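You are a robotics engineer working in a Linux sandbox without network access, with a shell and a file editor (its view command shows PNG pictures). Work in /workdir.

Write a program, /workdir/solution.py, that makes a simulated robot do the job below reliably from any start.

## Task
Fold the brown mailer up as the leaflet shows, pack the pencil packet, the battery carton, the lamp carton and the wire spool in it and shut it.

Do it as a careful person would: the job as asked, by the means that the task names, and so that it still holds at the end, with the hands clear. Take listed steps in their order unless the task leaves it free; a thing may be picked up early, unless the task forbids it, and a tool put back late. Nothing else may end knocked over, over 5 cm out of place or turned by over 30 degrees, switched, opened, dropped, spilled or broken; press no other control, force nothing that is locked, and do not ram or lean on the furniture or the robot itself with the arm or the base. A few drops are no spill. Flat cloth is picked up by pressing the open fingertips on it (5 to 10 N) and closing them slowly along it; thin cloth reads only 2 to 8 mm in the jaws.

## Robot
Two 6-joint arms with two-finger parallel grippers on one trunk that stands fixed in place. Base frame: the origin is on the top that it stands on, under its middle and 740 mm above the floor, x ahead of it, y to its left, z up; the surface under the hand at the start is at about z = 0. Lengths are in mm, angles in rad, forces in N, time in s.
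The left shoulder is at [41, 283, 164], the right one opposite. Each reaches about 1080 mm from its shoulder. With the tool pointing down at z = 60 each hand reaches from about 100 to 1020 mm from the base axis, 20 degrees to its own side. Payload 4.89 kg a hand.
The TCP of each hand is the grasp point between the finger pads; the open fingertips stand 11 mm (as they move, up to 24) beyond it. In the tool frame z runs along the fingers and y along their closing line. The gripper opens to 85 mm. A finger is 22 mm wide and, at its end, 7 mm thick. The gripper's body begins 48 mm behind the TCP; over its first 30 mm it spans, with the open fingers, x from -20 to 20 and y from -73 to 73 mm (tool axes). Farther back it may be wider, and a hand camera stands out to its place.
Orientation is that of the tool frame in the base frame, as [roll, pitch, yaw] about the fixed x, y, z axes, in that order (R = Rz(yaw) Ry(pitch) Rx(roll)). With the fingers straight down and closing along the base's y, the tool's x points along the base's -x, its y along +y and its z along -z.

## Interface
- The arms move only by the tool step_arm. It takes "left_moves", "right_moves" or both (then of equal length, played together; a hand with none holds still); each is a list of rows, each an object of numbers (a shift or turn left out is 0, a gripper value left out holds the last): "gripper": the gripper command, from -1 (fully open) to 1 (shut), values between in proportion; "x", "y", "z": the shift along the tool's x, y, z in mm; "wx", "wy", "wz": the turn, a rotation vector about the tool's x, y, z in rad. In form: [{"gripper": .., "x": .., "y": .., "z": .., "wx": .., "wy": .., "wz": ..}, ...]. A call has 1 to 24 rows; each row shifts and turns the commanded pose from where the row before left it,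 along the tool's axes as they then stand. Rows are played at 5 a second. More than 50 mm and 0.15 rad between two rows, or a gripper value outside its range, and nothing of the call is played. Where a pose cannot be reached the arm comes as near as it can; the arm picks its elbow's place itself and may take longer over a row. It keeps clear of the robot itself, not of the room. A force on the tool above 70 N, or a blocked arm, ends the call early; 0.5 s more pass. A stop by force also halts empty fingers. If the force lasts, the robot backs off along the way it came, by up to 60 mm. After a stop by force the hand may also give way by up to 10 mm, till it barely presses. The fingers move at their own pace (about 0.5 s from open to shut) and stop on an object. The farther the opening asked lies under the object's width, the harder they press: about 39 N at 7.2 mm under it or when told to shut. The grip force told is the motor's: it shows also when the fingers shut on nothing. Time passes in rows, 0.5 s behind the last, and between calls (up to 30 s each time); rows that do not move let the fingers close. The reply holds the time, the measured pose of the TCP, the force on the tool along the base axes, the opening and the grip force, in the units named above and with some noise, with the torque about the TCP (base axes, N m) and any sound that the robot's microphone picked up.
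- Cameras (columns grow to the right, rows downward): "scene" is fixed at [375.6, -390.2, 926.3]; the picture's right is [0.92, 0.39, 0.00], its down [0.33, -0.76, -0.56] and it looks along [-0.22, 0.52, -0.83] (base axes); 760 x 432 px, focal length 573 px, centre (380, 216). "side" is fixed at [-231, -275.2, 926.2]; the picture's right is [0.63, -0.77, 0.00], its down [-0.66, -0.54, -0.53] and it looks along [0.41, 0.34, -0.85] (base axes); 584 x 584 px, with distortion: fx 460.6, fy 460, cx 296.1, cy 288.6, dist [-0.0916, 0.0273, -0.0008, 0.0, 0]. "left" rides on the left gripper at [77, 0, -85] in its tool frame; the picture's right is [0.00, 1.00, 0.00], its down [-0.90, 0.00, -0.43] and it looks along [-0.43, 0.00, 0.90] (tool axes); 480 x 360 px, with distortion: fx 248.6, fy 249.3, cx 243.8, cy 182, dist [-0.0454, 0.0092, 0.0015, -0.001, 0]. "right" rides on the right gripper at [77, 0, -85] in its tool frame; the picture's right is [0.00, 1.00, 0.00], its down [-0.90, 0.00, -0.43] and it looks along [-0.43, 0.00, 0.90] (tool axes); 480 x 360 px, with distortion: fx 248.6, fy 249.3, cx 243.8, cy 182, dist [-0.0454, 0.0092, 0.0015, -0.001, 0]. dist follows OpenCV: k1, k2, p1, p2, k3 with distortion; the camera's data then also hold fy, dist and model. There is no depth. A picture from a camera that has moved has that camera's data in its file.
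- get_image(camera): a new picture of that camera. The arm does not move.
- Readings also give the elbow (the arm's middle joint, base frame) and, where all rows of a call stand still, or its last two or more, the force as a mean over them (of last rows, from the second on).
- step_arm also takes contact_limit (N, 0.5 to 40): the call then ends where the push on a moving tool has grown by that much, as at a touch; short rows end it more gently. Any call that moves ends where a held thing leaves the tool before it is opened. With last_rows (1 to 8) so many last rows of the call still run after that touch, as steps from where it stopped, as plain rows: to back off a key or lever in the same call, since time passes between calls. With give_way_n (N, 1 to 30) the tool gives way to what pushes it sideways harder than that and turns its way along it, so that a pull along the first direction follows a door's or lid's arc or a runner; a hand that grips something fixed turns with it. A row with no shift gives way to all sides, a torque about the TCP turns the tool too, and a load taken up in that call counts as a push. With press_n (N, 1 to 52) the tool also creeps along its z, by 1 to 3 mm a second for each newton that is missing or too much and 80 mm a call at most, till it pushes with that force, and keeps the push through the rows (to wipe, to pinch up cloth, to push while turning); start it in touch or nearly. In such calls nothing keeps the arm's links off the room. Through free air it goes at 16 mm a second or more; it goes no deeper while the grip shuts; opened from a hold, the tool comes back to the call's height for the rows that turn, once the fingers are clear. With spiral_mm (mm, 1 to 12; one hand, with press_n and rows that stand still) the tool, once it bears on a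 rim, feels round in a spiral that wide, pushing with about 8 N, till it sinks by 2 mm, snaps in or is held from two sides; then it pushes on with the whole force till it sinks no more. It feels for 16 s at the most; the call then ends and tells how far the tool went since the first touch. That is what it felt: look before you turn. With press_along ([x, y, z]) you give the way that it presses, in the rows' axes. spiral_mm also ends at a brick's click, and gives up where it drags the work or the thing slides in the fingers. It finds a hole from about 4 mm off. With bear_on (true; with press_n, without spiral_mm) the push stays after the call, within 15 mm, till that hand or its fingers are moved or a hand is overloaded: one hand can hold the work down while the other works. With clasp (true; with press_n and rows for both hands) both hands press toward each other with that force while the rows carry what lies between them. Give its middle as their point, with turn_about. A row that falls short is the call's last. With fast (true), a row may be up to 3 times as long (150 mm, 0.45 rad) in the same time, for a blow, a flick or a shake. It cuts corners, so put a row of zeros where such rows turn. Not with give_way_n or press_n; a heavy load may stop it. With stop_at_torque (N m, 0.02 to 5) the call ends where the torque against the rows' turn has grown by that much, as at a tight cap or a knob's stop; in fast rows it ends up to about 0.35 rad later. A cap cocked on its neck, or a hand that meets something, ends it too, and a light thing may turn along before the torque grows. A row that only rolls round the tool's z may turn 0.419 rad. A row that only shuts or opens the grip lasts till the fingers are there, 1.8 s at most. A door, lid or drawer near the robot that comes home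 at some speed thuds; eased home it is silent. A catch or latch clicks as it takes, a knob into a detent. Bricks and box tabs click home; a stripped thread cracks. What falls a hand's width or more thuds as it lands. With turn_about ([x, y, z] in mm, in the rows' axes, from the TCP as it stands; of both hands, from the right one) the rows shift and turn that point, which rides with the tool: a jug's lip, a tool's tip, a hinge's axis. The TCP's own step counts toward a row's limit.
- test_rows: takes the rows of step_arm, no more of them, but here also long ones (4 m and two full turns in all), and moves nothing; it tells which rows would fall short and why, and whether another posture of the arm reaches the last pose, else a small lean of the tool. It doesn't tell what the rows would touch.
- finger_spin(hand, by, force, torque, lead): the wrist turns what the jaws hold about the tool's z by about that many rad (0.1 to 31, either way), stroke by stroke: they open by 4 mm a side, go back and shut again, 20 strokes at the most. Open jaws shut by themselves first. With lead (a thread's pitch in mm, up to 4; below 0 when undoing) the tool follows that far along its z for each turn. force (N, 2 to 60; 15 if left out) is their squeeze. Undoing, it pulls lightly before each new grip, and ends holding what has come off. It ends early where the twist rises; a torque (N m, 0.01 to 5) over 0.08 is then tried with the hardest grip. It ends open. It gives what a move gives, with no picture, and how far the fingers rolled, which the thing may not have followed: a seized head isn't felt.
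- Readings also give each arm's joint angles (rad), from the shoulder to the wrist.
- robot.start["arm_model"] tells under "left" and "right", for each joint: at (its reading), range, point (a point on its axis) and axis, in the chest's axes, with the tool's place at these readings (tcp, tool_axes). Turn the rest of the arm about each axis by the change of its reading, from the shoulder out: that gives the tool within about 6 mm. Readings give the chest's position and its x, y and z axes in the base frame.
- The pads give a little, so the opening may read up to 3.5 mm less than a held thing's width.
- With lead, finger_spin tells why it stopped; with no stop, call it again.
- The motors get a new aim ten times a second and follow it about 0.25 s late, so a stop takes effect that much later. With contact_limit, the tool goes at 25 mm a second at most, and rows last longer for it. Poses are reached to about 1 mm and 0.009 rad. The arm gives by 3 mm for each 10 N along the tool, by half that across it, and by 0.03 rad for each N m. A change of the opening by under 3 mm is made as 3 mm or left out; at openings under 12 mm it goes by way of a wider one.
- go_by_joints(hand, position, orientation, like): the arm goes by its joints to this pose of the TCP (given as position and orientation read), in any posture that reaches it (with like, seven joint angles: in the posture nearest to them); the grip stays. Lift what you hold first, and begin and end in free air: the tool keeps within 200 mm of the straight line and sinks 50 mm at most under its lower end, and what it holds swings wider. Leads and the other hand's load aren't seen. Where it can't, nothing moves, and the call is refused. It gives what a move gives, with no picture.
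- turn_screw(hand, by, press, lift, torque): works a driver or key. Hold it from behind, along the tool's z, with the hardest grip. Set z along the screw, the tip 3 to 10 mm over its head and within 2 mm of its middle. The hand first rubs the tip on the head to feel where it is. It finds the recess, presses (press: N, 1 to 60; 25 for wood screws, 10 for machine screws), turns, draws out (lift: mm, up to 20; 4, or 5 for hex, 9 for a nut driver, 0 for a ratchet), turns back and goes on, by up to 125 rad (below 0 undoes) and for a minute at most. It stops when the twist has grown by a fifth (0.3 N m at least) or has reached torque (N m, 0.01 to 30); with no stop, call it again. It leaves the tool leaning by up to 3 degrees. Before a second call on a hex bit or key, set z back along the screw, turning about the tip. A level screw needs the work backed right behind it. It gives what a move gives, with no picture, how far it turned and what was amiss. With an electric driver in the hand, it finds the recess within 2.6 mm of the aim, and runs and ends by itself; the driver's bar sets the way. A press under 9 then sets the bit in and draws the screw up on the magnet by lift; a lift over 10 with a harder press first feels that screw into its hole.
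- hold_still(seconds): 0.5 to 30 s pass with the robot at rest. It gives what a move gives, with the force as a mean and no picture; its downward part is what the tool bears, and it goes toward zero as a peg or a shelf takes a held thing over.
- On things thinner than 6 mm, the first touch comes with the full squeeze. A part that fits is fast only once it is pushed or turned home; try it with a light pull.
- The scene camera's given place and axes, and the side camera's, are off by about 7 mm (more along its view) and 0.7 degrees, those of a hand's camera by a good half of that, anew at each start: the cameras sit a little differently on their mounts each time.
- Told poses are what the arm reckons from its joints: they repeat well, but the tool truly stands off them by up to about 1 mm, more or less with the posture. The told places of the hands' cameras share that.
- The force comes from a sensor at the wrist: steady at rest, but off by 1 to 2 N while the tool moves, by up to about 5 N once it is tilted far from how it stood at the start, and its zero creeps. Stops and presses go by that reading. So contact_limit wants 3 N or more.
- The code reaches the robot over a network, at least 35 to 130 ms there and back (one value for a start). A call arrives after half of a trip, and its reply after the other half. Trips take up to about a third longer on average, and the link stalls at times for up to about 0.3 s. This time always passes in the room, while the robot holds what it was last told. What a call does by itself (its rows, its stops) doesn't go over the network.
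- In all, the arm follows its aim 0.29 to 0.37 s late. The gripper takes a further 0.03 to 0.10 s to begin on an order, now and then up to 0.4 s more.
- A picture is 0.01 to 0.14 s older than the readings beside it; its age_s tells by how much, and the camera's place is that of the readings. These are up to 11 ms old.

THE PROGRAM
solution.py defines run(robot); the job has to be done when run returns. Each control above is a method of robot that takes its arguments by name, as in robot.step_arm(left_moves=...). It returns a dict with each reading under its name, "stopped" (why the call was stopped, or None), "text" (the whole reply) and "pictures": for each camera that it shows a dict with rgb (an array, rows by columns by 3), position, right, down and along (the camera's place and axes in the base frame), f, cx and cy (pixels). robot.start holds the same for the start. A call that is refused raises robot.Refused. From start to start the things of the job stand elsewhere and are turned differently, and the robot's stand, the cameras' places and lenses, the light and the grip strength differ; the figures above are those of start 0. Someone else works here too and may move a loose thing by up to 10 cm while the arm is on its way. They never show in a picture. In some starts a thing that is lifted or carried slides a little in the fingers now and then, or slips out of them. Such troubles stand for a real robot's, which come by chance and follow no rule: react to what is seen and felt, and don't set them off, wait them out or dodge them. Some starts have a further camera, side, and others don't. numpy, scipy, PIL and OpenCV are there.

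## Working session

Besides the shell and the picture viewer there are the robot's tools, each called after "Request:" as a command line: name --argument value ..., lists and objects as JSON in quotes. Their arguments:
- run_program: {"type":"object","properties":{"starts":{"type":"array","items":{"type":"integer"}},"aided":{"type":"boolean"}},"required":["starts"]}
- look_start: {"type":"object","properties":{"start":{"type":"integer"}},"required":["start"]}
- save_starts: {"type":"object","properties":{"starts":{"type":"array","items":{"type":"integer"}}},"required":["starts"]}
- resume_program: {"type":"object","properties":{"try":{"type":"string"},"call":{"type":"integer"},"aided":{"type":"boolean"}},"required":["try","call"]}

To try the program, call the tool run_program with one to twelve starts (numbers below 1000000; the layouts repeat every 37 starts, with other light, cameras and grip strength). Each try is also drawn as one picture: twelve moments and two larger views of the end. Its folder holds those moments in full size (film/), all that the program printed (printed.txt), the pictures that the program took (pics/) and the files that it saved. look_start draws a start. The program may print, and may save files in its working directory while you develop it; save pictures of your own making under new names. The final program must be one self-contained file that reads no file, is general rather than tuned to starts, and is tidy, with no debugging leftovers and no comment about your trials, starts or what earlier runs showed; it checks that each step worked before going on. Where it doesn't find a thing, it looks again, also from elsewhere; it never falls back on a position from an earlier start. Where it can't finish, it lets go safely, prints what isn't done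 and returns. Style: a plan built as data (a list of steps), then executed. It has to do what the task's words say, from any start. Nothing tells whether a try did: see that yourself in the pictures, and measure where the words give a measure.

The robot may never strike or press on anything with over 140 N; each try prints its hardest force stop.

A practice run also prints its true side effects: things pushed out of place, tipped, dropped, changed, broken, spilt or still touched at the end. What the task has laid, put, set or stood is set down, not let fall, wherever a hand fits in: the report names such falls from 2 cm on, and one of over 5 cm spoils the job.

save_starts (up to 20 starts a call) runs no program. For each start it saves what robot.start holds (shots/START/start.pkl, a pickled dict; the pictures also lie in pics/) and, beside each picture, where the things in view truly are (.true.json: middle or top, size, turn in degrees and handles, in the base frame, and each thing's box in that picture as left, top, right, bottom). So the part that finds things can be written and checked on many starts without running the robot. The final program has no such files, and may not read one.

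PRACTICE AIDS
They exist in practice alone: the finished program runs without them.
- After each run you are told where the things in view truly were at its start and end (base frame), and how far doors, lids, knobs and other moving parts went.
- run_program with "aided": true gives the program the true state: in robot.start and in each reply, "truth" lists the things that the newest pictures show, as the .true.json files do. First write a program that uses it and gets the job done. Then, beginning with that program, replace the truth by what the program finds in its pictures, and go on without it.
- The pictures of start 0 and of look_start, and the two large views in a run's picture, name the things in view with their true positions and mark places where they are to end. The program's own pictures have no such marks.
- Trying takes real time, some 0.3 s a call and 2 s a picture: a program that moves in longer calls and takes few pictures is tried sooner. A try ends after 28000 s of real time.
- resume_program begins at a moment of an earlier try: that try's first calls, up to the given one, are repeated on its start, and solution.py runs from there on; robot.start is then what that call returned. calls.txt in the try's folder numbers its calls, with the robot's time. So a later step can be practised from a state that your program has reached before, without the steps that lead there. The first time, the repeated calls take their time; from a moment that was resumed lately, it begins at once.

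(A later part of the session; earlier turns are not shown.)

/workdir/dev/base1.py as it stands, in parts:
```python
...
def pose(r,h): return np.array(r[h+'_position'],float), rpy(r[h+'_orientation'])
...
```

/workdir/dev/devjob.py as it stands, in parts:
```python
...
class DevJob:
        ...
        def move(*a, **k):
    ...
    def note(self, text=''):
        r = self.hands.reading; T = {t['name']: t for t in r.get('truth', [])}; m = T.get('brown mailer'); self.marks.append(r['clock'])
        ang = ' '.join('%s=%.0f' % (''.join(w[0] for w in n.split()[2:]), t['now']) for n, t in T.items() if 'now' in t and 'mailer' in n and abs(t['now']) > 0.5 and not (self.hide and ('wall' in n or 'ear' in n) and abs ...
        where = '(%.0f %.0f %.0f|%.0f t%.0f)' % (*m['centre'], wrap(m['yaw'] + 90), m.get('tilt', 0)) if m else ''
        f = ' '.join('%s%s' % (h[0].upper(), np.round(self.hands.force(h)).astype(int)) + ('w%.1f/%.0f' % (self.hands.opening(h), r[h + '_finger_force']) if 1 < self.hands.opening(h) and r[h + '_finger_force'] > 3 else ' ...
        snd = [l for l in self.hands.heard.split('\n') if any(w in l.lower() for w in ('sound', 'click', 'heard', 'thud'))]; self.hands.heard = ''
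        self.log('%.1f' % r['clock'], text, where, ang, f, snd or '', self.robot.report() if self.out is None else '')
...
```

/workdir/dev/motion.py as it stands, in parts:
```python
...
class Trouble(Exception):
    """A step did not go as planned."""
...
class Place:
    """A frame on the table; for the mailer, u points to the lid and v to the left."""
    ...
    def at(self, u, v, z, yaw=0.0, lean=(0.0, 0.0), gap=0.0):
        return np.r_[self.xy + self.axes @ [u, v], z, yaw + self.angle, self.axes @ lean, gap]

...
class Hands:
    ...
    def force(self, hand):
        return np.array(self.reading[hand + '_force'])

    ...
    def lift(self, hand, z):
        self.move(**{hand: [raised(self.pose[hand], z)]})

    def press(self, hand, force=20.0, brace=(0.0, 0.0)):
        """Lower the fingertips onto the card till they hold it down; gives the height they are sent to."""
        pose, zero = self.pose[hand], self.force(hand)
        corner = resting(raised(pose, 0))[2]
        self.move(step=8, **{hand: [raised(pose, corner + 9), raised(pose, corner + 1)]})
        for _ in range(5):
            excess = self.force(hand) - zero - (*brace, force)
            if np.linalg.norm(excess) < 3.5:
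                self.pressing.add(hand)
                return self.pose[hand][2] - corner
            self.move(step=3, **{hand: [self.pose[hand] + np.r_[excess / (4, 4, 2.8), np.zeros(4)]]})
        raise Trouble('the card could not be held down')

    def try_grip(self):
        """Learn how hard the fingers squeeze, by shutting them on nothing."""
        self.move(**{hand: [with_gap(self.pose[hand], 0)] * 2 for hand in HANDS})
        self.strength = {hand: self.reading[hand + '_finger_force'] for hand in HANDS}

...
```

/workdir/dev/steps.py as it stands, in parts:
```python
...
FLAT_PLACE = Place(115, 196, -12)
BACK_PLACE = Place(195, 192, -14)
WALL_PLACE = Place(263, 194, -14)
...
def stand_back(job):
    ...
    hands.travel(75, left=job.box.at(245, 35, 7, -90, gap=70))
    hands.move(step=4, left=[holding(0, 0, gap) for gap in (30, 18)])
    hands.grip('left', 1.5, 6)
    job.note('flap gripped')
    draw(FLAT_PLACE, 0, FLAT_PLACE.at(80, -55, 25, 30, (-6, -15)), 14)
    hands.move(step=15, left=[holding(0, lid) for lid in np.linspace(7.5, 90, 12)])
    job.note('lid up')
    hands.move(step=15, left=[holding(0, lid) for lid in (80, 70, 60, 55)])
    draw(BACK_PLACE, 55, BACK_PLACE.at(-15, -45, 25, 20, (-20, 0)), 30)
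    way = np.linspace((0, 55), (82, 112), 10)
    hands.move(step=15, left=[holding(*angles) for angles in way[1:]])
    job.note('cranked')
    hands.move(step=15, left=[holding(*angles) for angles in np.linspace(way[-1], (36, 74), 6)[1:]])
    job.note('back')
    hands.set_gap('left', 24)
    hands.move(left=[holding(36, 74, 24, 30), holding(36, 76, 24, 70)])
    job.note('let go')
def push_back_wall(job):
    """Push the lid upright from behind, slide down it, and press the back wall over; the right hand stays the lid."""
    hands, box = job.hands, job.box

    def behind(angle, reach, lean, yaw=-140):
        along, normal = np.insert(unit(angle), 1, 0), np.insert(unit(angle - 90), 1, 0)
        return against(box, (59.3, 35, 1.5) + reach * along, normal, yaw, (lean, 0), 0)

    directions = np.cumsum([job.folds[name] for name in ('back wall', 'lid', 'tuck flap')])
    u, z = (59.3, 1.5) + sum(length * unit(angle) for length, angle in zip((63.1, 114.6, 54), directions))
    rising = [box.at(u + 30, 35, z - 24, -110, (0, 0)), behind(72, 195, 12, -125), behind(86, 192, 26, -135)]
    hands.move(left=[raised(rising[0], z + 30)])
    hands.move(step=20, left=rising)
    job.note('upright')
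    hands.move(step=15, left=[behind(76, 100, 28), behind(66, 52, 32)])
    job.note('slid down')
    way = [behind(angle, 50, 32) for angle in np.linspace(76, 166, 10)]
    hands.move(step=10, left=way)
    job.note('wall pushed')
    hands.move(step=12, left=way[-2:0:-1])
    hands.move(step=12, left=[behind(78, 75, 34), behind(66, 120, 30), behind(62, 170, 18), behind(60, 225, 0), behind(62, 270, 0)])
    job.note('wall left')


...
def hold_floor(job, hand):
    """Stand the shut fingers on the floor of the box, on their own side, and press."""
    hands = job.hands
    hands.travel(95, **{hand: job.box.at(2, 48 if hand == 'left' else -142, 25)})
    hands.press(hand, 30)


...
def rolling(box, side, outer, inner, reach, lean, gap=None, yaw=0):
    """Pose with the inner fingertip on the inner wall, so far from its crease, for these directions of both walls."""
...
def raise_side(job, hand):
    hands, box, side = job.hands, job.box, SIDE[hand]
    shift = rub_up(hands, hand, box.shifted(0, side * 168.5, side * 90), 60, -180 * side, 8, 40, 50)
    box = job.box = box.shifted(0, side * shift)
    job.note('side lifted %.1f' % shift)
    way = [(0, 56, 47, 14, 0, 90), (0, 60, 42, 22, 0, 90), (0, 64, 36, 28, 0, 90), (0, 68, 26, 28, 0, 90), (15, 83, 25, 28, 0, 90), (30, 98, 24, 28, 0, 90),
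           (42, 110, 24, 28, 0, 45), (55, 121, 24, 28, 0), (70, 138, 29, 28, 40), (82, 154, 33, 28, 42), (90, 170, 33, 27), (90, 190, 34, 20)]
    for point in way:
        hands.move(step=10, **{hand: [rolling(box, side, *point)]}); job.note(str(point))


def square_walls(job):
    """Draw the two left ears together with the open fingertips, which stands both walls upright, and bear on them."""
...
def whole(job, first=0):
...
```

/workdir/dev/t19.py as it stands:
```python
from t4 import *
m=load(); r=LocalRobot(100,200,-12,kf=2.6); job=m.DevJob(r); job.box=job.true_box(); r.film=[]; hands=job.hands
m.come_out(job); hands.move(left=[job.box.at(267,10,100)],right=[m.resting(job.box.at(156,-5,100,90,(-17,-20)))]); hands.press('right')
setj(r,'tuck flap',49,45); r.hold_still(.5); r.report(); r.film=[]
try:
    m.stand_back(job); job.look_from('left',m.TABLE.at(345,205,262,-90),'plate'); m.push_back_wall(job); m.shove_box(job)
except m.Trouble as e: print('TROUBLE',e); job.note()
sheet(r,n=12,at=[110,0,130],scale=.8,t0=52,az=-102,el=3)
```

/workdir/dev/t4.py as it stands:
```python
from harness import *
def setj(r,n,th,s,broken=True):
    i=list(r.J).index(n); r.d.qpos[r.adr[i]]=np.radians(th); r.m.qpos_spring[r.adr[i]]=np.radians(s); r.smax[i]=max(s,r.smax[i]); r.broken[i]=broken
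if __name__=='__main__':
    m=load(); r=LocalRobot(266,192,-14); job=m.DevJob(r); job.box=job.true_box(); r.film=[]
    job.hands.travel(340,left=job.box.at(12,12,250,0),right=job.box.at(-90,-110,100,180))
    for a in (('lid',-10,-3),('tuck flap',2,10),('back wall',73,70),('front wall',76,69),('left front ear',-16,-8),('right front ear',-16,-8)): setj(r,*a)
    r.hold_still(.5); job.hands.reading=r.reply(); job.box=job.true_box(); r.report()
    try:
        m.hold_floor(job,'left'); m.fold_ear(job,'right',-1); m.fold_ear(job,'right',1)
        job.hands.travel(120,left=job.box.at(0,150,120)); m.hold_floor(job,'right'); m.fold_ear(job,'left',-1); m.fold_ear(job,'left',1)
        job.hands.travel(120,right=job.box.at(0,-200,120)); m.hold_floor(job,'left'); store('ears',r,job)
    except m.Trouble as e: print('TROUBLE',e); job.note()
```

View /workdir/tmp/a.png

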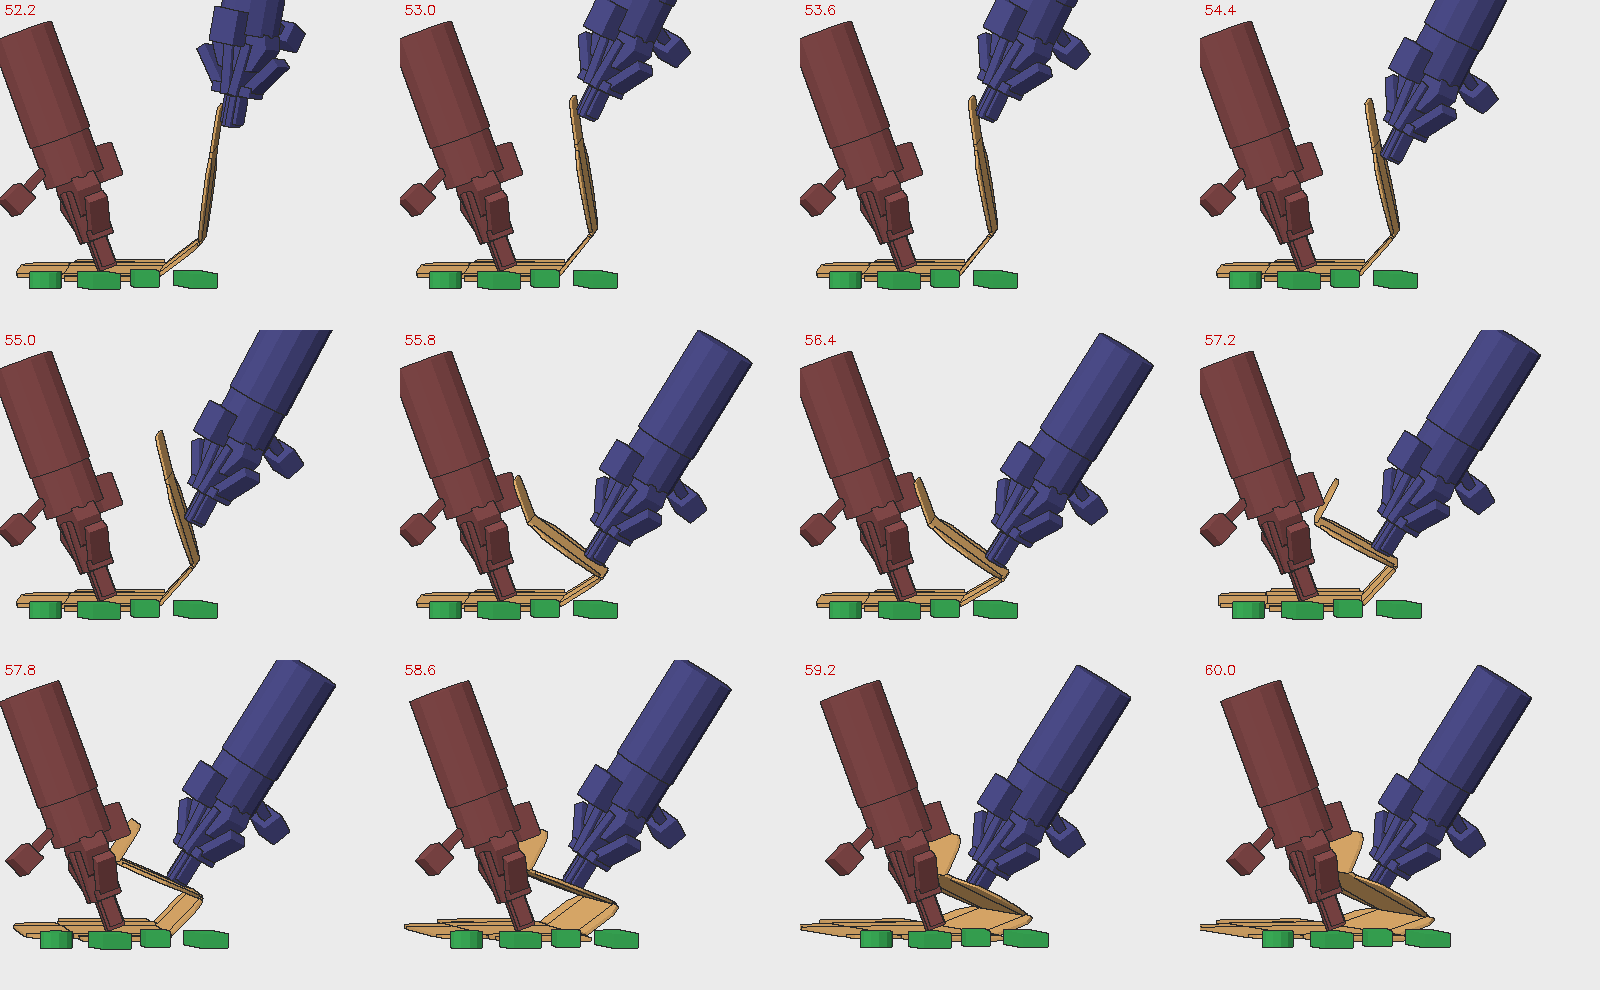

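```bash
cd /workdir; python3 - <<'E'
s=open('dev/steps.py').read()
s=s.replace("behind(72, 195, 12, -125), behind(86, 192, 26, -135)]","box.at(118, 35, 186, -125, (14, 0)), box.at(100, 35, 180, -140, (28, 0))]")
s=s.replace("left=[behind(76, 100, 28), behind(66, 52, 32)])","left=[box.at(u, 35, z, -140, (33, 0)) for u, z in ((107, 110), (116, 65), (118, 45), (110, 29))])")
s=s.replace("way = [behind(angle, 50, 32) for angle in np.linspace(76, 166, 10)]","way = [behind(angle, 50, 32) for angle in np.linspace(56, 166, 12)]").replace("way[-2:0:-1]","way[-2:2:-1]")
open('dev/steps.py','w').write(s)
E
cd dev; sed -i 's/n=12/n=20,cols=5,W=320,Hh=270/; s/scale=.8/scale=.7/' t19.py; time python3 t19.py | tail -8
```

```text
45.8 back (187 190 1|-14 t0) bw=39 l=31 tf=11 L[-1 -1 -2]w2.5/39 R[-1  0 28]  F4/28 base<rpad> tuck flap<lfol,llnk,lpad>
47.8 let go (187 190 1|-14 t0) bw=34 l=34 tf=-1 L[0 0 0] R[-1  0 28]  F1/28 base<rpad> tuck flap<llnk,lpad>
49.1 look plate (187 190 1|-14 t0) bw=34 l=34 tf=-1 L[0 0 0] R[ 0  0 28]  F0/28 base<rpad>
53.7 upright (187 190 1|-14 t0) bw=45 l=52 tf=-2 L[0 0 0] R[ 0  0 28]  F1/28 base<rpad> tuck flap<lbrk,lpad>
57.0 slid down (186 190 1|-14 t0) bw=42 l=43 tf=-4 L[23 -1 19] R[-7 -1 27]  F30/28 base<rpad> tuck flap<lpad> lid<lpad> back wall<lpad>  !! leaf=-2(l:cam)
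61.5 wall pushed (185 190 1|-13 t0) bw=143 l=-56 tf=-4 lbe=-9 rbe=-9 L[21 -7 46] R[-5  0 27]  F51/28 base<rpad> back wall<lpad> lid<lpad,rrea> tuck flap<rrea>  !! leaf=5(l:cam) card=13(r:w2)
68.7 wall left (185 190 1|-13 t0) bw=76 l=-19 tf=-5 lbe=-1 rbe=-1 L[0 0 0] R[-2  0 28]  F50/28 base<rpad> back wall<lpad> lid<lcpl,lrea,rrea> tuck flap<lbrk,lcpl,lfol,lrea>
79.1 shoved (258 184 1|-14 t0) bw=69 l=-22 tf=-6 lbe=-1 rbe=-1 L[0 0 0] R[0 0 0]  F0/27 base<rpad> back wall<rpad>
real	0m19.856s
user	0m19.932s
sys	0m0.097s
```

View /workdir/tmp/a.png

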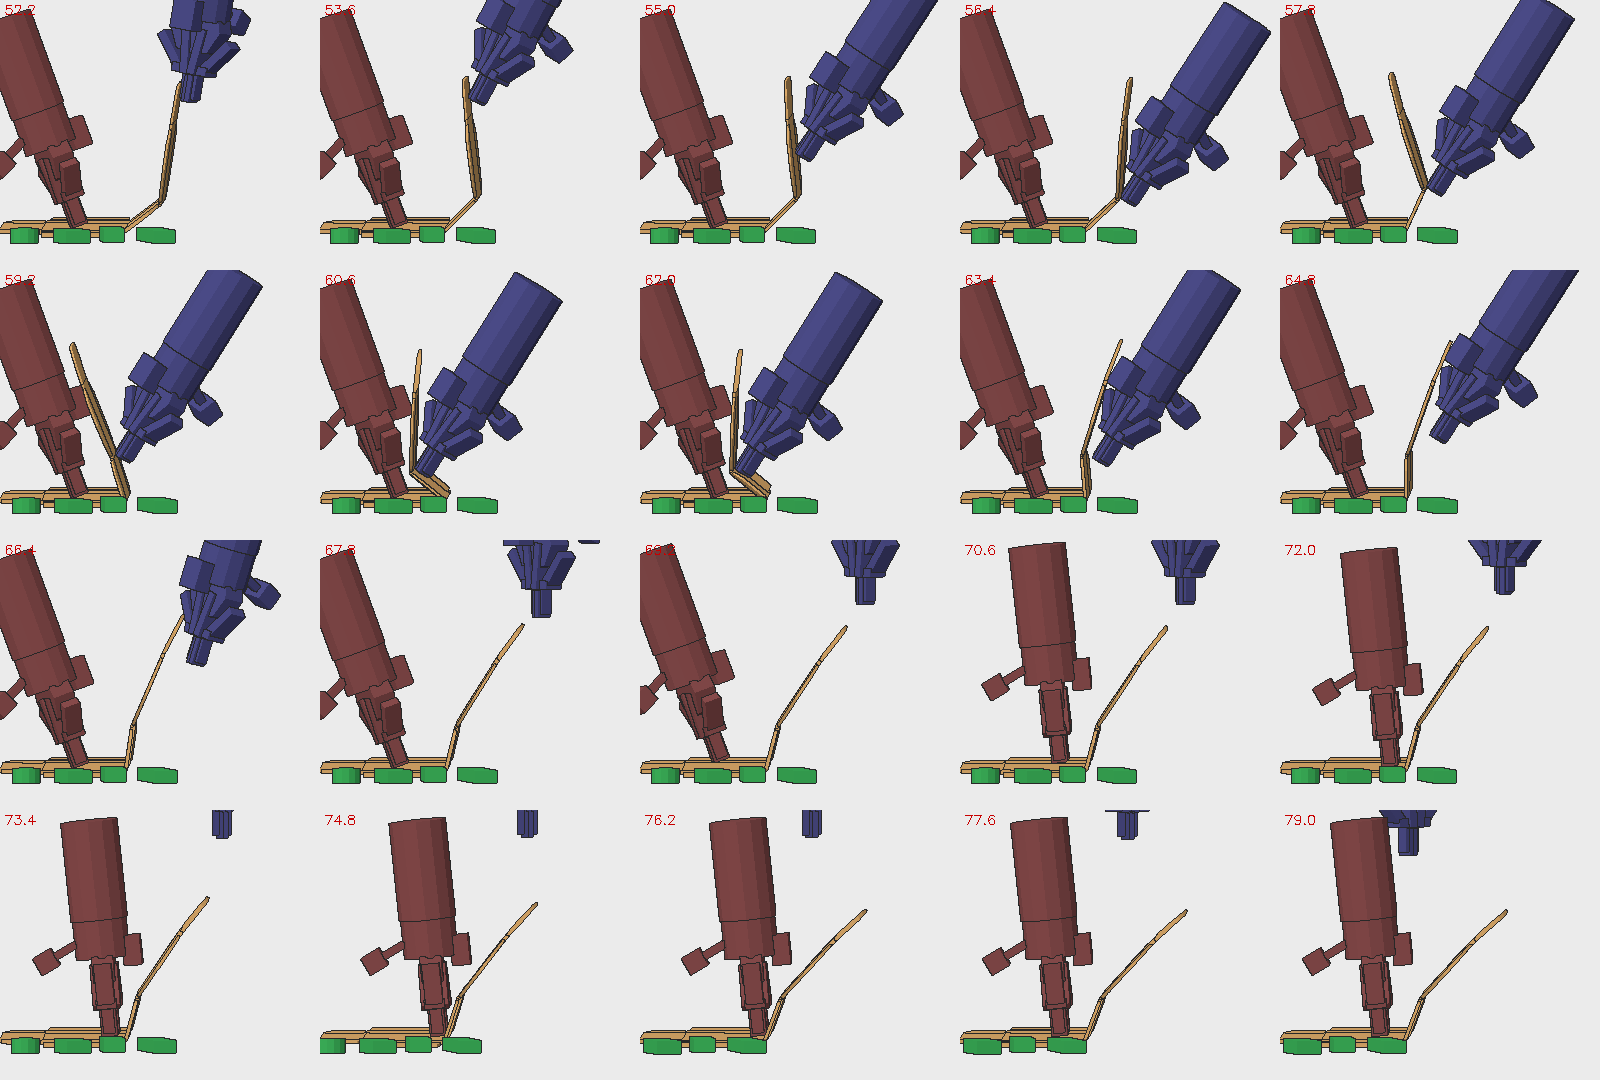

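```bash
cd /workdir; cat runs/064_start4/log.txt | cut -c1-150; python3 - <<'E'
s=open('dev/steps.py').read()
s=s.replace("left=[box.at(u, 35, z, -140, (33, 0)) for u, z in ((107, 110), (116, 65), (118, 45), (110, 29))])","left=[box.at(u, 35, z, -135, (lean, 0)) for u, z, lean in ((107, 110, 30), (118, 65, 27), (121, 36, 24))])")
s=s.replace("way = [behind(angle, 50, 32) for angle in np.linspace(56, 166, 12)]","way = [behind(angle, 50, min(32, 24 + (angle - 56) / 4)) for angle in np.linspace(56, 162, 12)]")
s=s.replace("BACK_PLACE = Place(195, 192, -14)","BACK_PLACE = Place(185, 194, -14)").replace("(-20, 0)), 30)","(-17, 0)), 30)")
open('dev/steps.py','w').write(s)
E
cd dev; time python3 t19.py | tail -10
```

```text
85.1 flap gripped (115 208 2|-33 t0) tf=89 L[-6  2  2]w3.2/17 R[-3  0 19]  
93.8 placed (135 193 2|-13 t0) tf=89 L[0 0 0]w2.8/17 R[ 1 -3 30]  
100.9 stood (135 193 2|-13 t0) tf=-43 l=6 bw=98 L[ 5  4 -2]w2.8/16 R[ 1 -2 30]  
104.1 back (135 193 2|-13 t0) tf=14 l=3 bw=48 L[ 0 -1  1]w2.8/17 R[ 1 -3 29]  
110.5 placed (169 192 2|-14 t0) tf=15 l=2 bw=49 L[ 1  0 -1]w2.8/17 R[ 0 -2 28]  
113.0 let go (169 192 2|-14 t0) tf=6 bw=41 l=1 L[2 0 0] R[-1 -2 28]  
113.0 == lid (169 192 2|-14 t0) tf=6 bw=41 l=1 L[2 0 0] R[-1 -2 28]  
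CHECK lid call 65
114.8 look plate (169 192 2|-14 t0) bw=41 tf=6 L[ 0 -1  0] R[ 0 -2 28]  
120.4 upright (169 192 2|-14 t0) tf=7 bw=83 l=5 L[ 2  0 -1] R[ 0 -2 28]  
123.4 slid down (169 192 2|-14 t0) l=1 L[4 0 0] R[ 0 -1 28]  
126.9 wall pushed (168 193 2|-13 t0) bw=148 l=-61 lbe=-29 rbe=-29 L[ 9 -1 28] R[-4  0 27]  
134.2 wall left (168 193 2|-13 t0) tf=5 bw=70 rbe=-14 l=-23 L[0 0 0] R[-3  0 27]  
134.2 == back (168 193 2|-13 t0) tf=5 bw=70 rbe=-14 l=-23 L[0 0 0] R[-3  0 27]  
CHECK back call 73
145.4 shoved (261 189 2|-14 t0) bw=63 rbe=-10 l=-24 lbe=-10 L[ 0 -1  0] R[0 0 0]  
145.4 == shove (261 189 2|-14 t0) bw=63 rbe=-10 l=-24 lbe=-10 L[ 0 -1  0] R[0 0 0]  
CHECK shove call 79
147.8 look back off [-1. -5.] 0 (261 189 2|-14 t0) rbe=-10 l=-24 bw=63 tf=5 L[ 0 -1  0] R[0 0 0]  
163.0 held (261 189 2|-14 t0) bw=63 lbe=-10 l=-24 rbe=-10 L[ 9 -3 32] R[0 0 0]  
172.0 bite 3.7 shift 2.8 (261 189 2|-14 t0) bw=63 lbe=-10 l=-24 rbe=-10 L[ 8 -3 32] R[-14   6   3]  
173.9 rubbed (261 189 2|-14 t0) bw=63 fw=22 lbe=-10 l=-24 rbe=-10 L[ 9 -4 32] R[-15   3   1]  
181.6 bite 4.2 shift 2.8 (261 189 2|-14 t0) bw=63 fw=4 lbe=-10 l=-24 rbe=-10 L[ 9 -3 33] R[-14   3   2]  
184.3 rubbed (261 189 2|-13 t0) bw=63 fw=55 lbe=-10 l=-24 rbe=-10 L[10 -4 32] R[-8  2  4]  
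187.7 wall pushed (261 189 2|-13 t0) rfe=-28 fw=148 bw=63 lfe=-28 lbe=-10 rbe=-10 l=-24 L[ 9 -4 32] R[-12  -2  26]  
193.6 wall left (261 189 2|-13 t0) bw=63 fw=76 rfe=-16 lbe=-10 l=-24 lfe=-16 rbe=-10 L[ 9 -3 33] R[0 0 0]  
200.7 look front off [3. 0.] 1 (261 189 2|-13 t0) bw=63 fw=76 lbe=-10 l=-24 lfe=-16 rbe=-10 L[ 8 -3 33] R[0 1 0]  
200.7 == front (261 189 2|-13 t0) bw=63 fw=76 lbe=-10 l=-24 lfe=-16 rbe=-10 L[ 8 -3 33] R[0 1 0]  
CHECK front call 112
219.6 ear pushed (258 189 2|-13 t0) rfe=157 fw=74 bw=63 lbe=-10 lfe=-16 rbe=-10 L[-1 -2 30] R[ 0 -1  1]  
223.0 ear left (258 189 2|-13 t0) bw=63 fw=72 lbe=-10 lfe=-16 rfe=80 L[-1 -2 30] R[0 0 0]  
234.5 ear pushed (258 190 2|-13 t0) rbe=164 bw=63 fw=72 rfe=80 lbe=-10 lfe=-16 rlw=-1 L[ 0  1 30] R[-1 -1  1]  
237.8 ear left (258 190 2|-13 t0) bw=63 fw=72 lbe=-10 lfe=-16 rbe=83 rlw=-1 rfe=80 L[ 0  1 31] R[-1  0  0]  
240.0 look rears off [-3.  0.] 0 (258 190 2|-13 t0) bw=63 fw=72 lbe=-10 lfe=-16 l=-25 rbe=83 rfe=80 L[ 0  1 30] R[1 0 0]  
240.0 == rears (258 190 2|-13 t0) bw=63 fw=72 lbe=-10 lfe=-16 l=-25 rbe=83 rfe=80 L[ 0  1 30] R[1 0 0]  
CHECK rears call 129
249.8 look rears off [-1. -0.] 0 (257 190 2|-13 t0) rwt=1 rfe=80 rbe=83 rlw=-1 bw=63 fw=72 lbe=-10 L[1 0 0] R[-1 -2 31]  
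TROUBLE the left hand fell short of its pose ["left hand out of reach, approached as far as the arm can: row 6 (row 6: the arm would meet the robot's 
253.1 trouble (257 190 2|-13 t0) rwt=1 lfe=-16 rfe=80 rbe=83 fw=72 L[2 0 0] R[-1 -2 31]  
37.8 placed (176 193 1|-14 t0) fw=1 bw=10 l=39 tf=41 rfe=1 rbe=1 L[-3 -2 -3] R[ 2  0 29]  F11/32 back wall<rpad> lid<lpad,rrea> tuck flap<lfol,llnk,lpad,rrea> base<rpad>
42.1 cranked (174 193 1|-14 t0) bw=76 l=34 tf=-40 rfe=1 L[ 1  0 -2]w2.5/39 R[-2  1 29]  F7/30 base<rpad> tuck flap<lfol,llnk,lpad>
44.8 back (174 194 1|-14 t0) bw=39 l=28 tf=13 rfe=1 L[-1  4 -3]w1.7/39 R[-1 -6 29]  F5/30 base<rpad> tuck flap<lfol,llnk,lpad>
46.8 let go (174 194 1|-14 t0) bw=32 l=32 tf=-1 rfe=1 L[0 0 0] R[ 0 -4 29]  F2/30 base<rpad> tuck flap<llnk,lpad>
48.1 look plate (174 194 1|-14 t0) bw=32 l=32 tf=-1 rfe=1 L[0 0 0] R[ 0 -3 29]  F0/29 base<rpad>
52.9 upright (174 194 1|-14 t0) bw=44 l=53 tf=-1 L[0 0 0] R[ 0 -2 29]  F1/29 base<rpad> tuck flap<lbrk,lpad>
55.8 slid down (174 194 1|-14 t0) bw=41 l=49 tf=-3 L[1 0 0] R[ 0 -1 29]  F1/29 base<rpad> tuck flap<lpad> lid<lcpl,lpad>
60.3 wall pushed (173 195 1|-13 t0) bw=143 l=-62 tf=-4 lbe=-8 rbe=-8 L[25 -7 36] R[-4  2 28]  F44/29 base<rpad> lid<lbrk,lcpl,lfol,rrea> back wall<lbrk,lpad> tuck flap<rrea>  !! card=13(l:w2)
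67.5 wall left (173 195 1|-13 t0) bw=75 l=-25 tf=-4 lbe=-1 rbe=-1 L[0 0 0] R[-1  1 29]  F44/29 base<rpad> back wall<lpad> lid<lcpl,lrea,rrea> tuck flap<lbrk,lcpl,lfol,lrea>  !! card=15(l:w2)
77.9 shoved (258 186 1|-14 t0) bw=68 l=-28 tf=-5 lbe=-1 rbe=-1 L[0 0 0] R[0 0 0]  F0/28 base<rpad> back wall<rpad>
real	0m19.900s
user	0m19.949s
sys	0m0.104s
```

```bash
cd /workdir; python3 - <<'E'
s=open('dev/steps.py').read()
s=s.replace("way = [behind(angle, 50, min(32, 24 + (angle - 56) / 4)) for angle in np.linspace(56, 162, 12)]","way = [behind(angle, 50, *np.linspace((24, -135), (32, -150), 5)[min(index, 4)]) for index, angle in enumerate(np.linspace(56, 164, 12))]")
s=s.replace("(-17, 0)), 30)","(-19, 0)), 30)")
s=s.replace("""        hands.move(step=10, **{hand: [rolling(box, side, *point)]}); job.note(str(point))


def square""","""        if hands.move(step=10, **{hand: [rolling(box, side, *point)]}): raise Trouble('jam')
        job.note(str(point))


def square""")
open('dev/steps.py','w').write(s)
E
cd dev; ./mk 063_start4 flap <<'E'
whole(job,'flap')
E
grep CHECK ../runs/063_start4/log.txt
```

```text
CHECK start call 18
CHECK slide call 25
CHECK flap call 47
CHECK lid call 59
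CHECK back call 68
```

Request:
resume_program --try "063_start4" --call 47 --aided true

```text
start 4: the program ran to its end; ended at 287 s after 109 calls; force stops 0; side effects: kit box is still touched; picture: runs/065_start4/film.png
truly, at the start (base frame, mm): brown mailer middle [49.0, 176.0, 2.0], turned -128.0 degrees; pencil packet middle [215.0, -165.0, 13.0], turned -87.0 degrees; brown mailer inside top [52.0, 174.0, 3.0], turned -128.0 degrees; battery carton middle [153.0, -153.0, 14.0], turned -95.0 degrees; lamp carton middle [90.0, -175.0, 13.0], turned -84.0 degrees; wire spool middle [25.0, -157.0, 14.0], turned -90.0 degrees; mailer leaflet middle [619.0, 70.0, 133.0], turned -91.0 degrees; orange t-shirt middle [359.0, -441.0, 39.0], its own corners (two of the hem, then the upper outer ends) [[419.0, -417.0, 5.0], [368.0, -464.0, 5.0], [251.0, -431.0, 5.0], [334.0, -402.0, 5.0]], the middle of its top edge [343.0, -419.0, 80.0], 17% lying open; calculator middle [620.0, -475.0, 10.0], turned -102.0 degrees; shirt tub middle [340.0, -455.0, 35.0], turned 0.0 degrees; grey work board middle [555.0, 155.0, 700.0], turned -90.0 degrees; tower base middle [555.0, 155.0, 708.0], turned -90.0 degrees; small generator middle [475.0, 43.0, 723.0], turned 90.0 degrees; brown mailer left lid wing middle [259.0, 151.0, 2.0], turned to 0.0 degrees (shut 90.0, open 0.0); rotor hub middle [475.0, -15.0, 701.0], turned -90.0 degrees; brown mailer tuck flap middle [257.0, 12.0, 2.0], turned to -0.0 degrees (shut 90.0, open 0.0)
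truly, at the end (base frame, mm): brown mailer middle [258.0, 188.0, 2.0], turned -104.0 degrees; pencil packet middle [215.0, -165.0, 13.0], turned -87.0 degrees; brown mailer inside top [262.0, 187.0, 3.0], turned -104.0 degrees; battery carton middle [153.0, -153.0, 14.0], turned -95.0 degrees; lamp carton middle [90.0, -175.0, 13.0], turned -84.0 degrees; wire spool middle [25.0, -157.0, 14.0], turned -90.0 degrees; brown mailer left front ear middle [238.0, 294.0, 39.0], turned to 81.5 degrees (shut 90.0, open 0.0); brown mailer left back ear middle [329.0, 272.0, 40.0], turned to 81.0 degrees (shut 90.0, open 0.0); brown mailer right front ear middle [191.0, 102.0, 39.0], turned to 80.9 degrees (shut 90.0, open 0.0); brown mailer right back ear middle [283.0, 81.0, 40.0], turned to 82.9 degrees (shut 90.0, open 0.0); brown mailer right outer wall middle [228.0, 61.0, 2.0], turned to 0.0 degrees (shut 90.0, open 0.0); brown mailer right wall top middle [219.0, 27.0, 2.0], turned to 1.0 degrees (shut 90.0, open 0.0); brown mailer left outer wall middle [289.0, 314.0, 2.0], turned to 0.0 degrees (shut 90.0, open 0.0); brown mailer back wall middle [329.0, 170.0, 30.0], turned to 63.8 degrees (shut 90.0, open 0.0); brown mailer front wall middle [190.0, 204.0, 31.0], turned to 69.7 degrees (shut 90.0, open 0.0); brown mailer right inner wall middle [211.0, -6.0, 2.0], turned to -0.0 degrees (shut 90.0, open 0.0)
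truly, parts that move: brown mailer left lid wing turns from 90 (shut) to 0 (open) degrees: 0 at the start, 0 to 0.3 on the way, 0.2 at the end; brown mailer tuck flap turns from 90 (shut) to 0 (open) degrees: -0 at the start, -42 to 89.3 on the way, 0.5 at the end; brown mailer lid turns from 90 (shut) to 0 (open) degrees: 0 at the start, -58.8 to 88.2 on the way, -8.2 at the end; brown mailer back wall turns from 90 (shut) to 0 (open) degrees: -0 at the start, -0 to 147.5 on the way, 63.8 at the end; brown mailer right lid wing turns from 90 (shut) to 0 (open) degrees: 0.3 at the start, 0.2 to 0.3 on the way, 0.2 at the end; brown mailer left back ear turns from 90 (shut) to 0 (open) degrees: 0.2 at the start, -27.7 to 159.2 on the way, 81 at the end; brown mailer right back ear turns from 90 (shut) to 0 (open) degrees: 0.2 at the start, -27.7 to 162.7 on the way, 82.9 at the end; brown mailer left outer wall turns from 90 (shut) to 0 (open) degrees: 0 at the start, 0 to 0.1 on the way, 0 at the end
```

```bash
cd /workdir; dev/T 60 . 200
```

```text
== 065_start4
85.0 flap gripped (115 208 2|-33) tf=89 L[-5 3 3]w3.2/17 R[-3 0 20] 
91.3 placed (115 197 2|-12) tf=89 L[0 0 1]w2.8/18 R[-1 -1 13] 
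94.4 lid up (113 197 2|-12) tf=2 l=88 L[5 3 1]w3.2/17 R[-4 -2 13] 
103.9 placed (182 194 2|-14) tf=37 l=51 bw=2 L[-1 0 0]w2.8/17 R[0 1 29] 
108.3 cranked (182 195 2|-14) tf=-42 l=35 bw=77 L[4 -1 -4]w2.8/17 R[0 1 30] 
111.0 back (182 195 2|-14) tf=8 l=36 bw=36 L[0 0 -1]w2.8/17 R[-1 1 30] 
113.4 let go (182 195 2|-14) tf=6 bw=33 l=37 L[0 0 -1] R[0 1 29] 
114.7 look plate (182 195 2|-14) bw=33 tf=6 l=37 L[0 -1 0] R[0 1 29] 
119.5 upright (182 195 2|-14) tf=6 l=54 bw=42 L[2 0 0] R[-1 1 30] 
122.5 slid down (182 195 2|-14) l=50 bw=40 tf=5 L[2 0 0] R[0 1 29] 
127.2 wall pushed (181 195 2|-14) bw=148 l=-59 lbe=-28 rbe=-28 L[12 -2 22] R[-2 1 29] 
134.6 wall left (181 195 2|-14) bw=70 rbe=-12 l=-7 L[0 0 0] R[-1 1 29] 
145.3 shoved (261 188 2|-14) bw=63 rbe=-10 l=-8 lbe=-10 L[0 0 0] R[0 0 0] 
147.6 look back off [-0. -6.] 0 (261 188 2|-14) rbe=-10 l=-8 bw=63 L[0 -1 0] R[1 1 0] 
162.8 held (261 188 2|-14) bw=63 lbe=-10 l=-8 rbe=-10 L[6 -2 37] R[1 0 0] 
171.7 bite 3.8 shift 3.1 (261 188 2|-14) bw=63 lbe=-10 l=-8 rbe=-10 L[6 -2 37] R[-14 2 4] 
173.4 rubbed (261 188 2|-14) bw=63 fw=22 lbe=-10 l=-8 rbe=-10 L[6 -2 37] R[-14 3 0] 
180.2 bite 4.3 shift 3.1 (261 188 2|-14) bw=63 fw=5 lbe=-10 l=-8 rbe=-10 L[6 -2 37] R[-12 5 1] 
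183.0 rubbed (261 188 2|-14) bw=63 fw=54 lbe=-10 l=-8 rbe=-10 L[7 -2 37] R[-8 2 4] 
186.3 wall pushed (261 188 2|-14) rfe=-27 fw=148 bw=63 lfe=-27 lbe=-10 rbe=-10 l=-8 L[7 -2 36] R[-12 -3 25] 
192.2 wall left (261 188 2|-14) bw=63 fw=76 rfe=-16 lbe=-10 l=-8 lfe=-16 rbe=-10 L[6 -2 37] R[0 0 0] 
199.3 look front off [3. 0.] 0 (261 188 2|-14) bw=63 fw=76 lbe=-10 l=-8 lfe=-16 rbe=-10 L[6 -2 37] R[0 0 0] 
219.0 ear pushed (259 188 2|-14) rfe=159 fw=73 bw=63 lbe=-10 lfe=-16 rbe=-10 L[0 1 33] R[0 -1 1] 
222.4 ear left (259 188 2|-14) bw=63 fw=72 lbe=-10 lfe=-16 rfe=81 L[0 1 34] R[0 0 0] 
233.8 ear pushed (259 188 2|-14) rbe=163 bw=65 fw=72 rfe=81 lbe=-10 lfe=-16 L[0 1 33] R[-1 -1 1] 
237.2 ear left (259 188 2|-14) bw=64 fw=72 lbe=-10 lfe=-16 rbe=83 rfe=81 L[0 1 33] R[-1 0 0] 
239.3 look rears off [-2. -0.] 0 (259 188 2|-14) bw=64 fw=72 lbe=-10 lfe=-16 l=-8 L[0 1 33] R[1 0 -1] 
248.2 look rears off [0. 0.] 0 (259 188 2|-14) rwt=1 rfe=81 rbe=83 bw=64 fw=72 lbe=-10 L[0 0 0] R[-1 -2 29] 
255.8 ear pushed (259 188 2|-14) lfe=160 rwt=1 rfe=81 rbe=83 fw=72 bw=64 L[2 0 -1] R[-1 -2 29] 
259.0 ear left (259 188 2|-14) rwt=1 rfe=81 rbe=83 lfe=82 lbe=-10 L[2 0 -2] R[-1 -2 29] 
271.4 ear pushed (259 188 2|-14) lbe=159 rwt=1 rbe=83 rfe=81 bw=65 lfe=82 L[0 0 0] R[-1 -2 29] 
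274.8 ear left (259 188 2|-14) rwt=1 rfe=81 rbe=83 lbe=81 lfe=82 L[1 -2 -1] R[-1 -2 28] 
276.9 look ears off [0. 0.] 0 (259 188 2|-14) rwt=1 rfe=81 rbe=83 bw=64 fw=70 lbe=81 L[1 0 0] R[-1 -2 29] 
TROUBLE the card could not be held down ["left joints allow a turn about the tool's z of: [2.967, -2.967]"]
286.6 trouble (258 188 2|-14) lfe=82 lbe=81 rfe=81 rbe=83 rwt=1 bw=64 fw=70 L[0 1 30] R[0 0 0] 
```

```bash
cd /workdir; tail -9 runs/065_start4/calls.txt | cut -c1-330; grep CHECK runs/065_start4/log.txt
```

```text
148 277.0 s get_image
149 278.2 s step_arm
150 280.1 s step_arm
151 281.5 s step_arm
152 282.8 s step_arm
153 283.8 s step_arm
154 284.7 s step_arm
155 285.7 s step_arm
156 286.6 s step_arm
CHECK lid call 66
CHECK back call 74
CHECK shove call 80
CHECK front call 112
CHECK rears call 130
CHECK ears call 148
```

```bash
cd /workdir; python3 - <<'E'
s=open('dev/motion.py').read()
old=s[s.index("        for _ in range(5):\n            excess"):s.index("    def try_grip")]
new='''        for tolerance in (3.5, 3.5, 4, 5, 7, 10):
            excess = self.force(hand) - zero - (*brace, force)
            if np.linalg.norm(excess) < tolerance:
                self.pressing.add(hand)
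                return self.pose[hand][2] - corner
            self.move(step=3, **{hand: [self.pose[hand] + np.r_[excess / (5, 5, 2.8), np.zeros(4)]]})
        raise Trouble('the card could not be held down')

'''
s=s.replace(old,new); open('dev/motion.py','w').write(s)
E
cd dev; ./mk 065_start4 ears <<'E'
job.verbose=1; hands.lift('right', 60); hold_floor(job, 'left'); job.verbose=0
whole(job,'ears')
E
```

```text
(no output)
```

Request:
resume_program --try "065_start4" --call 148 --aided true

```text
start 4: the program ran to its end; ended at 390 s after 69 calls; force stops 0; side effects: kit box right side is still touched; kit box right inner is still touched; picture: runs/066_start4/film.png
truly, at the start (base frame, mm): brown mailer middle [49.0, 176.0, 2.0], turned -128.0 degrees; pencil packet middle [215.0, -165.0, 13.0], turned -87.0 degrees; brown mailer inside top [52.0, 174.0, 3.0], turned -128.0 degrees; battery carton middle [153.0, -153.0, 14.0], turned -95.0 degrees; lamp carton middle [90.0, -175.0, 13.0], turned -84.0 degrees; wire spool middle [25.0, -157.0, 14.0], turned -90.0 degrees; mailer leaflet middle [619.0, 70.0, 133.0], turned -91.0 degrees; orange t-shirt middle [359.0, -441.0, 39.0], its own corners (two of the hem, then the upper outer ends) [[419.0, -417.0, 5.0], [368.0, -464.0, 5.0], [251.0, -431.0, 5.0], [334.0, -402.0, 5.0]], the middle of its top edge [343.0, -419.0, 80.0], 17% lying open; calculator middle [620.0, -475.0, 10.0], turned -102.0 degrees; shirt tub middle [340.0, -455.0, 35.0], turned 0.0 degrees; grey work board middle [555.0, 155.0, 700.0], turned -90.0 degrees; tower base middle [555.0, 155.0, 708.0], turned -90.0 degrees; small generator middle [475.0, 43.0, 723.0], turned 90.0 degrees; brown mailer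 left lid wing middle [259.0, 151.0, 2.0], turned to 0.0 degrees (shut 90.0, open 0.0); rotor hub middle [475.0, -15.0, 701.0], turned -90.0 degrees; brown mailer tuck flap middle [257.0, 12.0, 2.0], turned to -0.0 degrees (shut 90.0, open 0.0)
truly, at the end (base frame, mm): brown mailer middle [282.0, 188.0, 2.0], turned -104.0 degrees; brown mailer inside top [286.0, 187.0, 3.0], turned -104.0 degrees; battery carton middle [153.0, -153.0, 14.0], turned -95.0 degrees; lamp carton middle [90.0, -175.0, 13.0], turned -84.0 degrees; wire spool middle [25.0, -157.0, 14.0], turned -90.0 degrees; brown mailer right front ear middle [221.0, 105.0, 36.0], turned to 89.4 degrees (shut 90.0, open 0.0); brown mailer right wall top middle [258.0, 95.0, 66.0], turned to 57.3 degrees (shut 90.0, open 0.0); brown mailer right inner wall middle [260.0, 104.0, 38.0], turned to 111.5 degrees (shut 90.0, open 0.0); brown mailer right outer wall middle [257.0, 93.0, 33.0], turned to 89.5 degrees (shut 90.0, open 0.0); brown mailer right back ear middle [295.0, 87.0, 36.0], turned to 89.4 degrees (shut 90.0, open 0.0); brown mailer front wall middle [220.0, 204.0, 32.0], turned to 80.4 degrees (shut 90.0, open 0.0); brown mailer left lid wing middle [398.0, 273.0, 117.0], turned to 0.2 degrees (shut 90.0, open 0.0); brown mailer back wall middle [344.0, 172.0, 33.0], turned to 80.4 degrees (shut 90.0, open 0.0); brown mailer right lid wing middle [343.0, 59.0, 117.0], turned to 0.2 degrees (shut 90.0, open 0.0); brown mailer left front ear middle [268.0, 301.0, 35.0], turned to 63.9 degrees (shut 90.0, open 0.0); brown mailer lid middle [370.0, 166.0, 117.0], turned to -12.7 degrees (shut 90.0, open 0.0)
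truly, parts that move: brown mailer left lid wing turns from 90 (shut) to 0 (open) degrees: 0 at the start, 0 to 0.3 on the way, 0.2 at the end; brown mailer tuck flap turns from 90 (shut) to 0 (open) degrees: -0 at the start, -42 to 89.3 on the way, 0.5 at the end; brown mailer lid turns from 90 (shut) to 0 (open) degrees: 0 at the start, -58.8 to 88.2 on the way, -12.7 at the end; brown mailer back wall turns from 90 (shut) to 0 (open) degrees: -0 at the start, -0 to 147.5 on the way, 80.4 at the end; brown mailer right lid wing turns from 90 (shut) to 0 (open) degrees: 0.3 at the start, 0.2 to 0.3 on the way, 0.2 at the end; brown mailer left back ear turns from 90 (shut) to 0 (open) degrees: 0.2 at the start, -27.7 to 159.2 on the way, 76 at the end; brown mailer right back ear turns from 90 (shut) to 0 (open) degrees: 0.2 at the start, -27.7 to 162.7 on the way, 89.4 at the end; brown mailer left outer wall turns from 90 (shut) to 0 (open) degrees: 0 at the start, 0 to 4.3 on the way, 0.6 at the end
```

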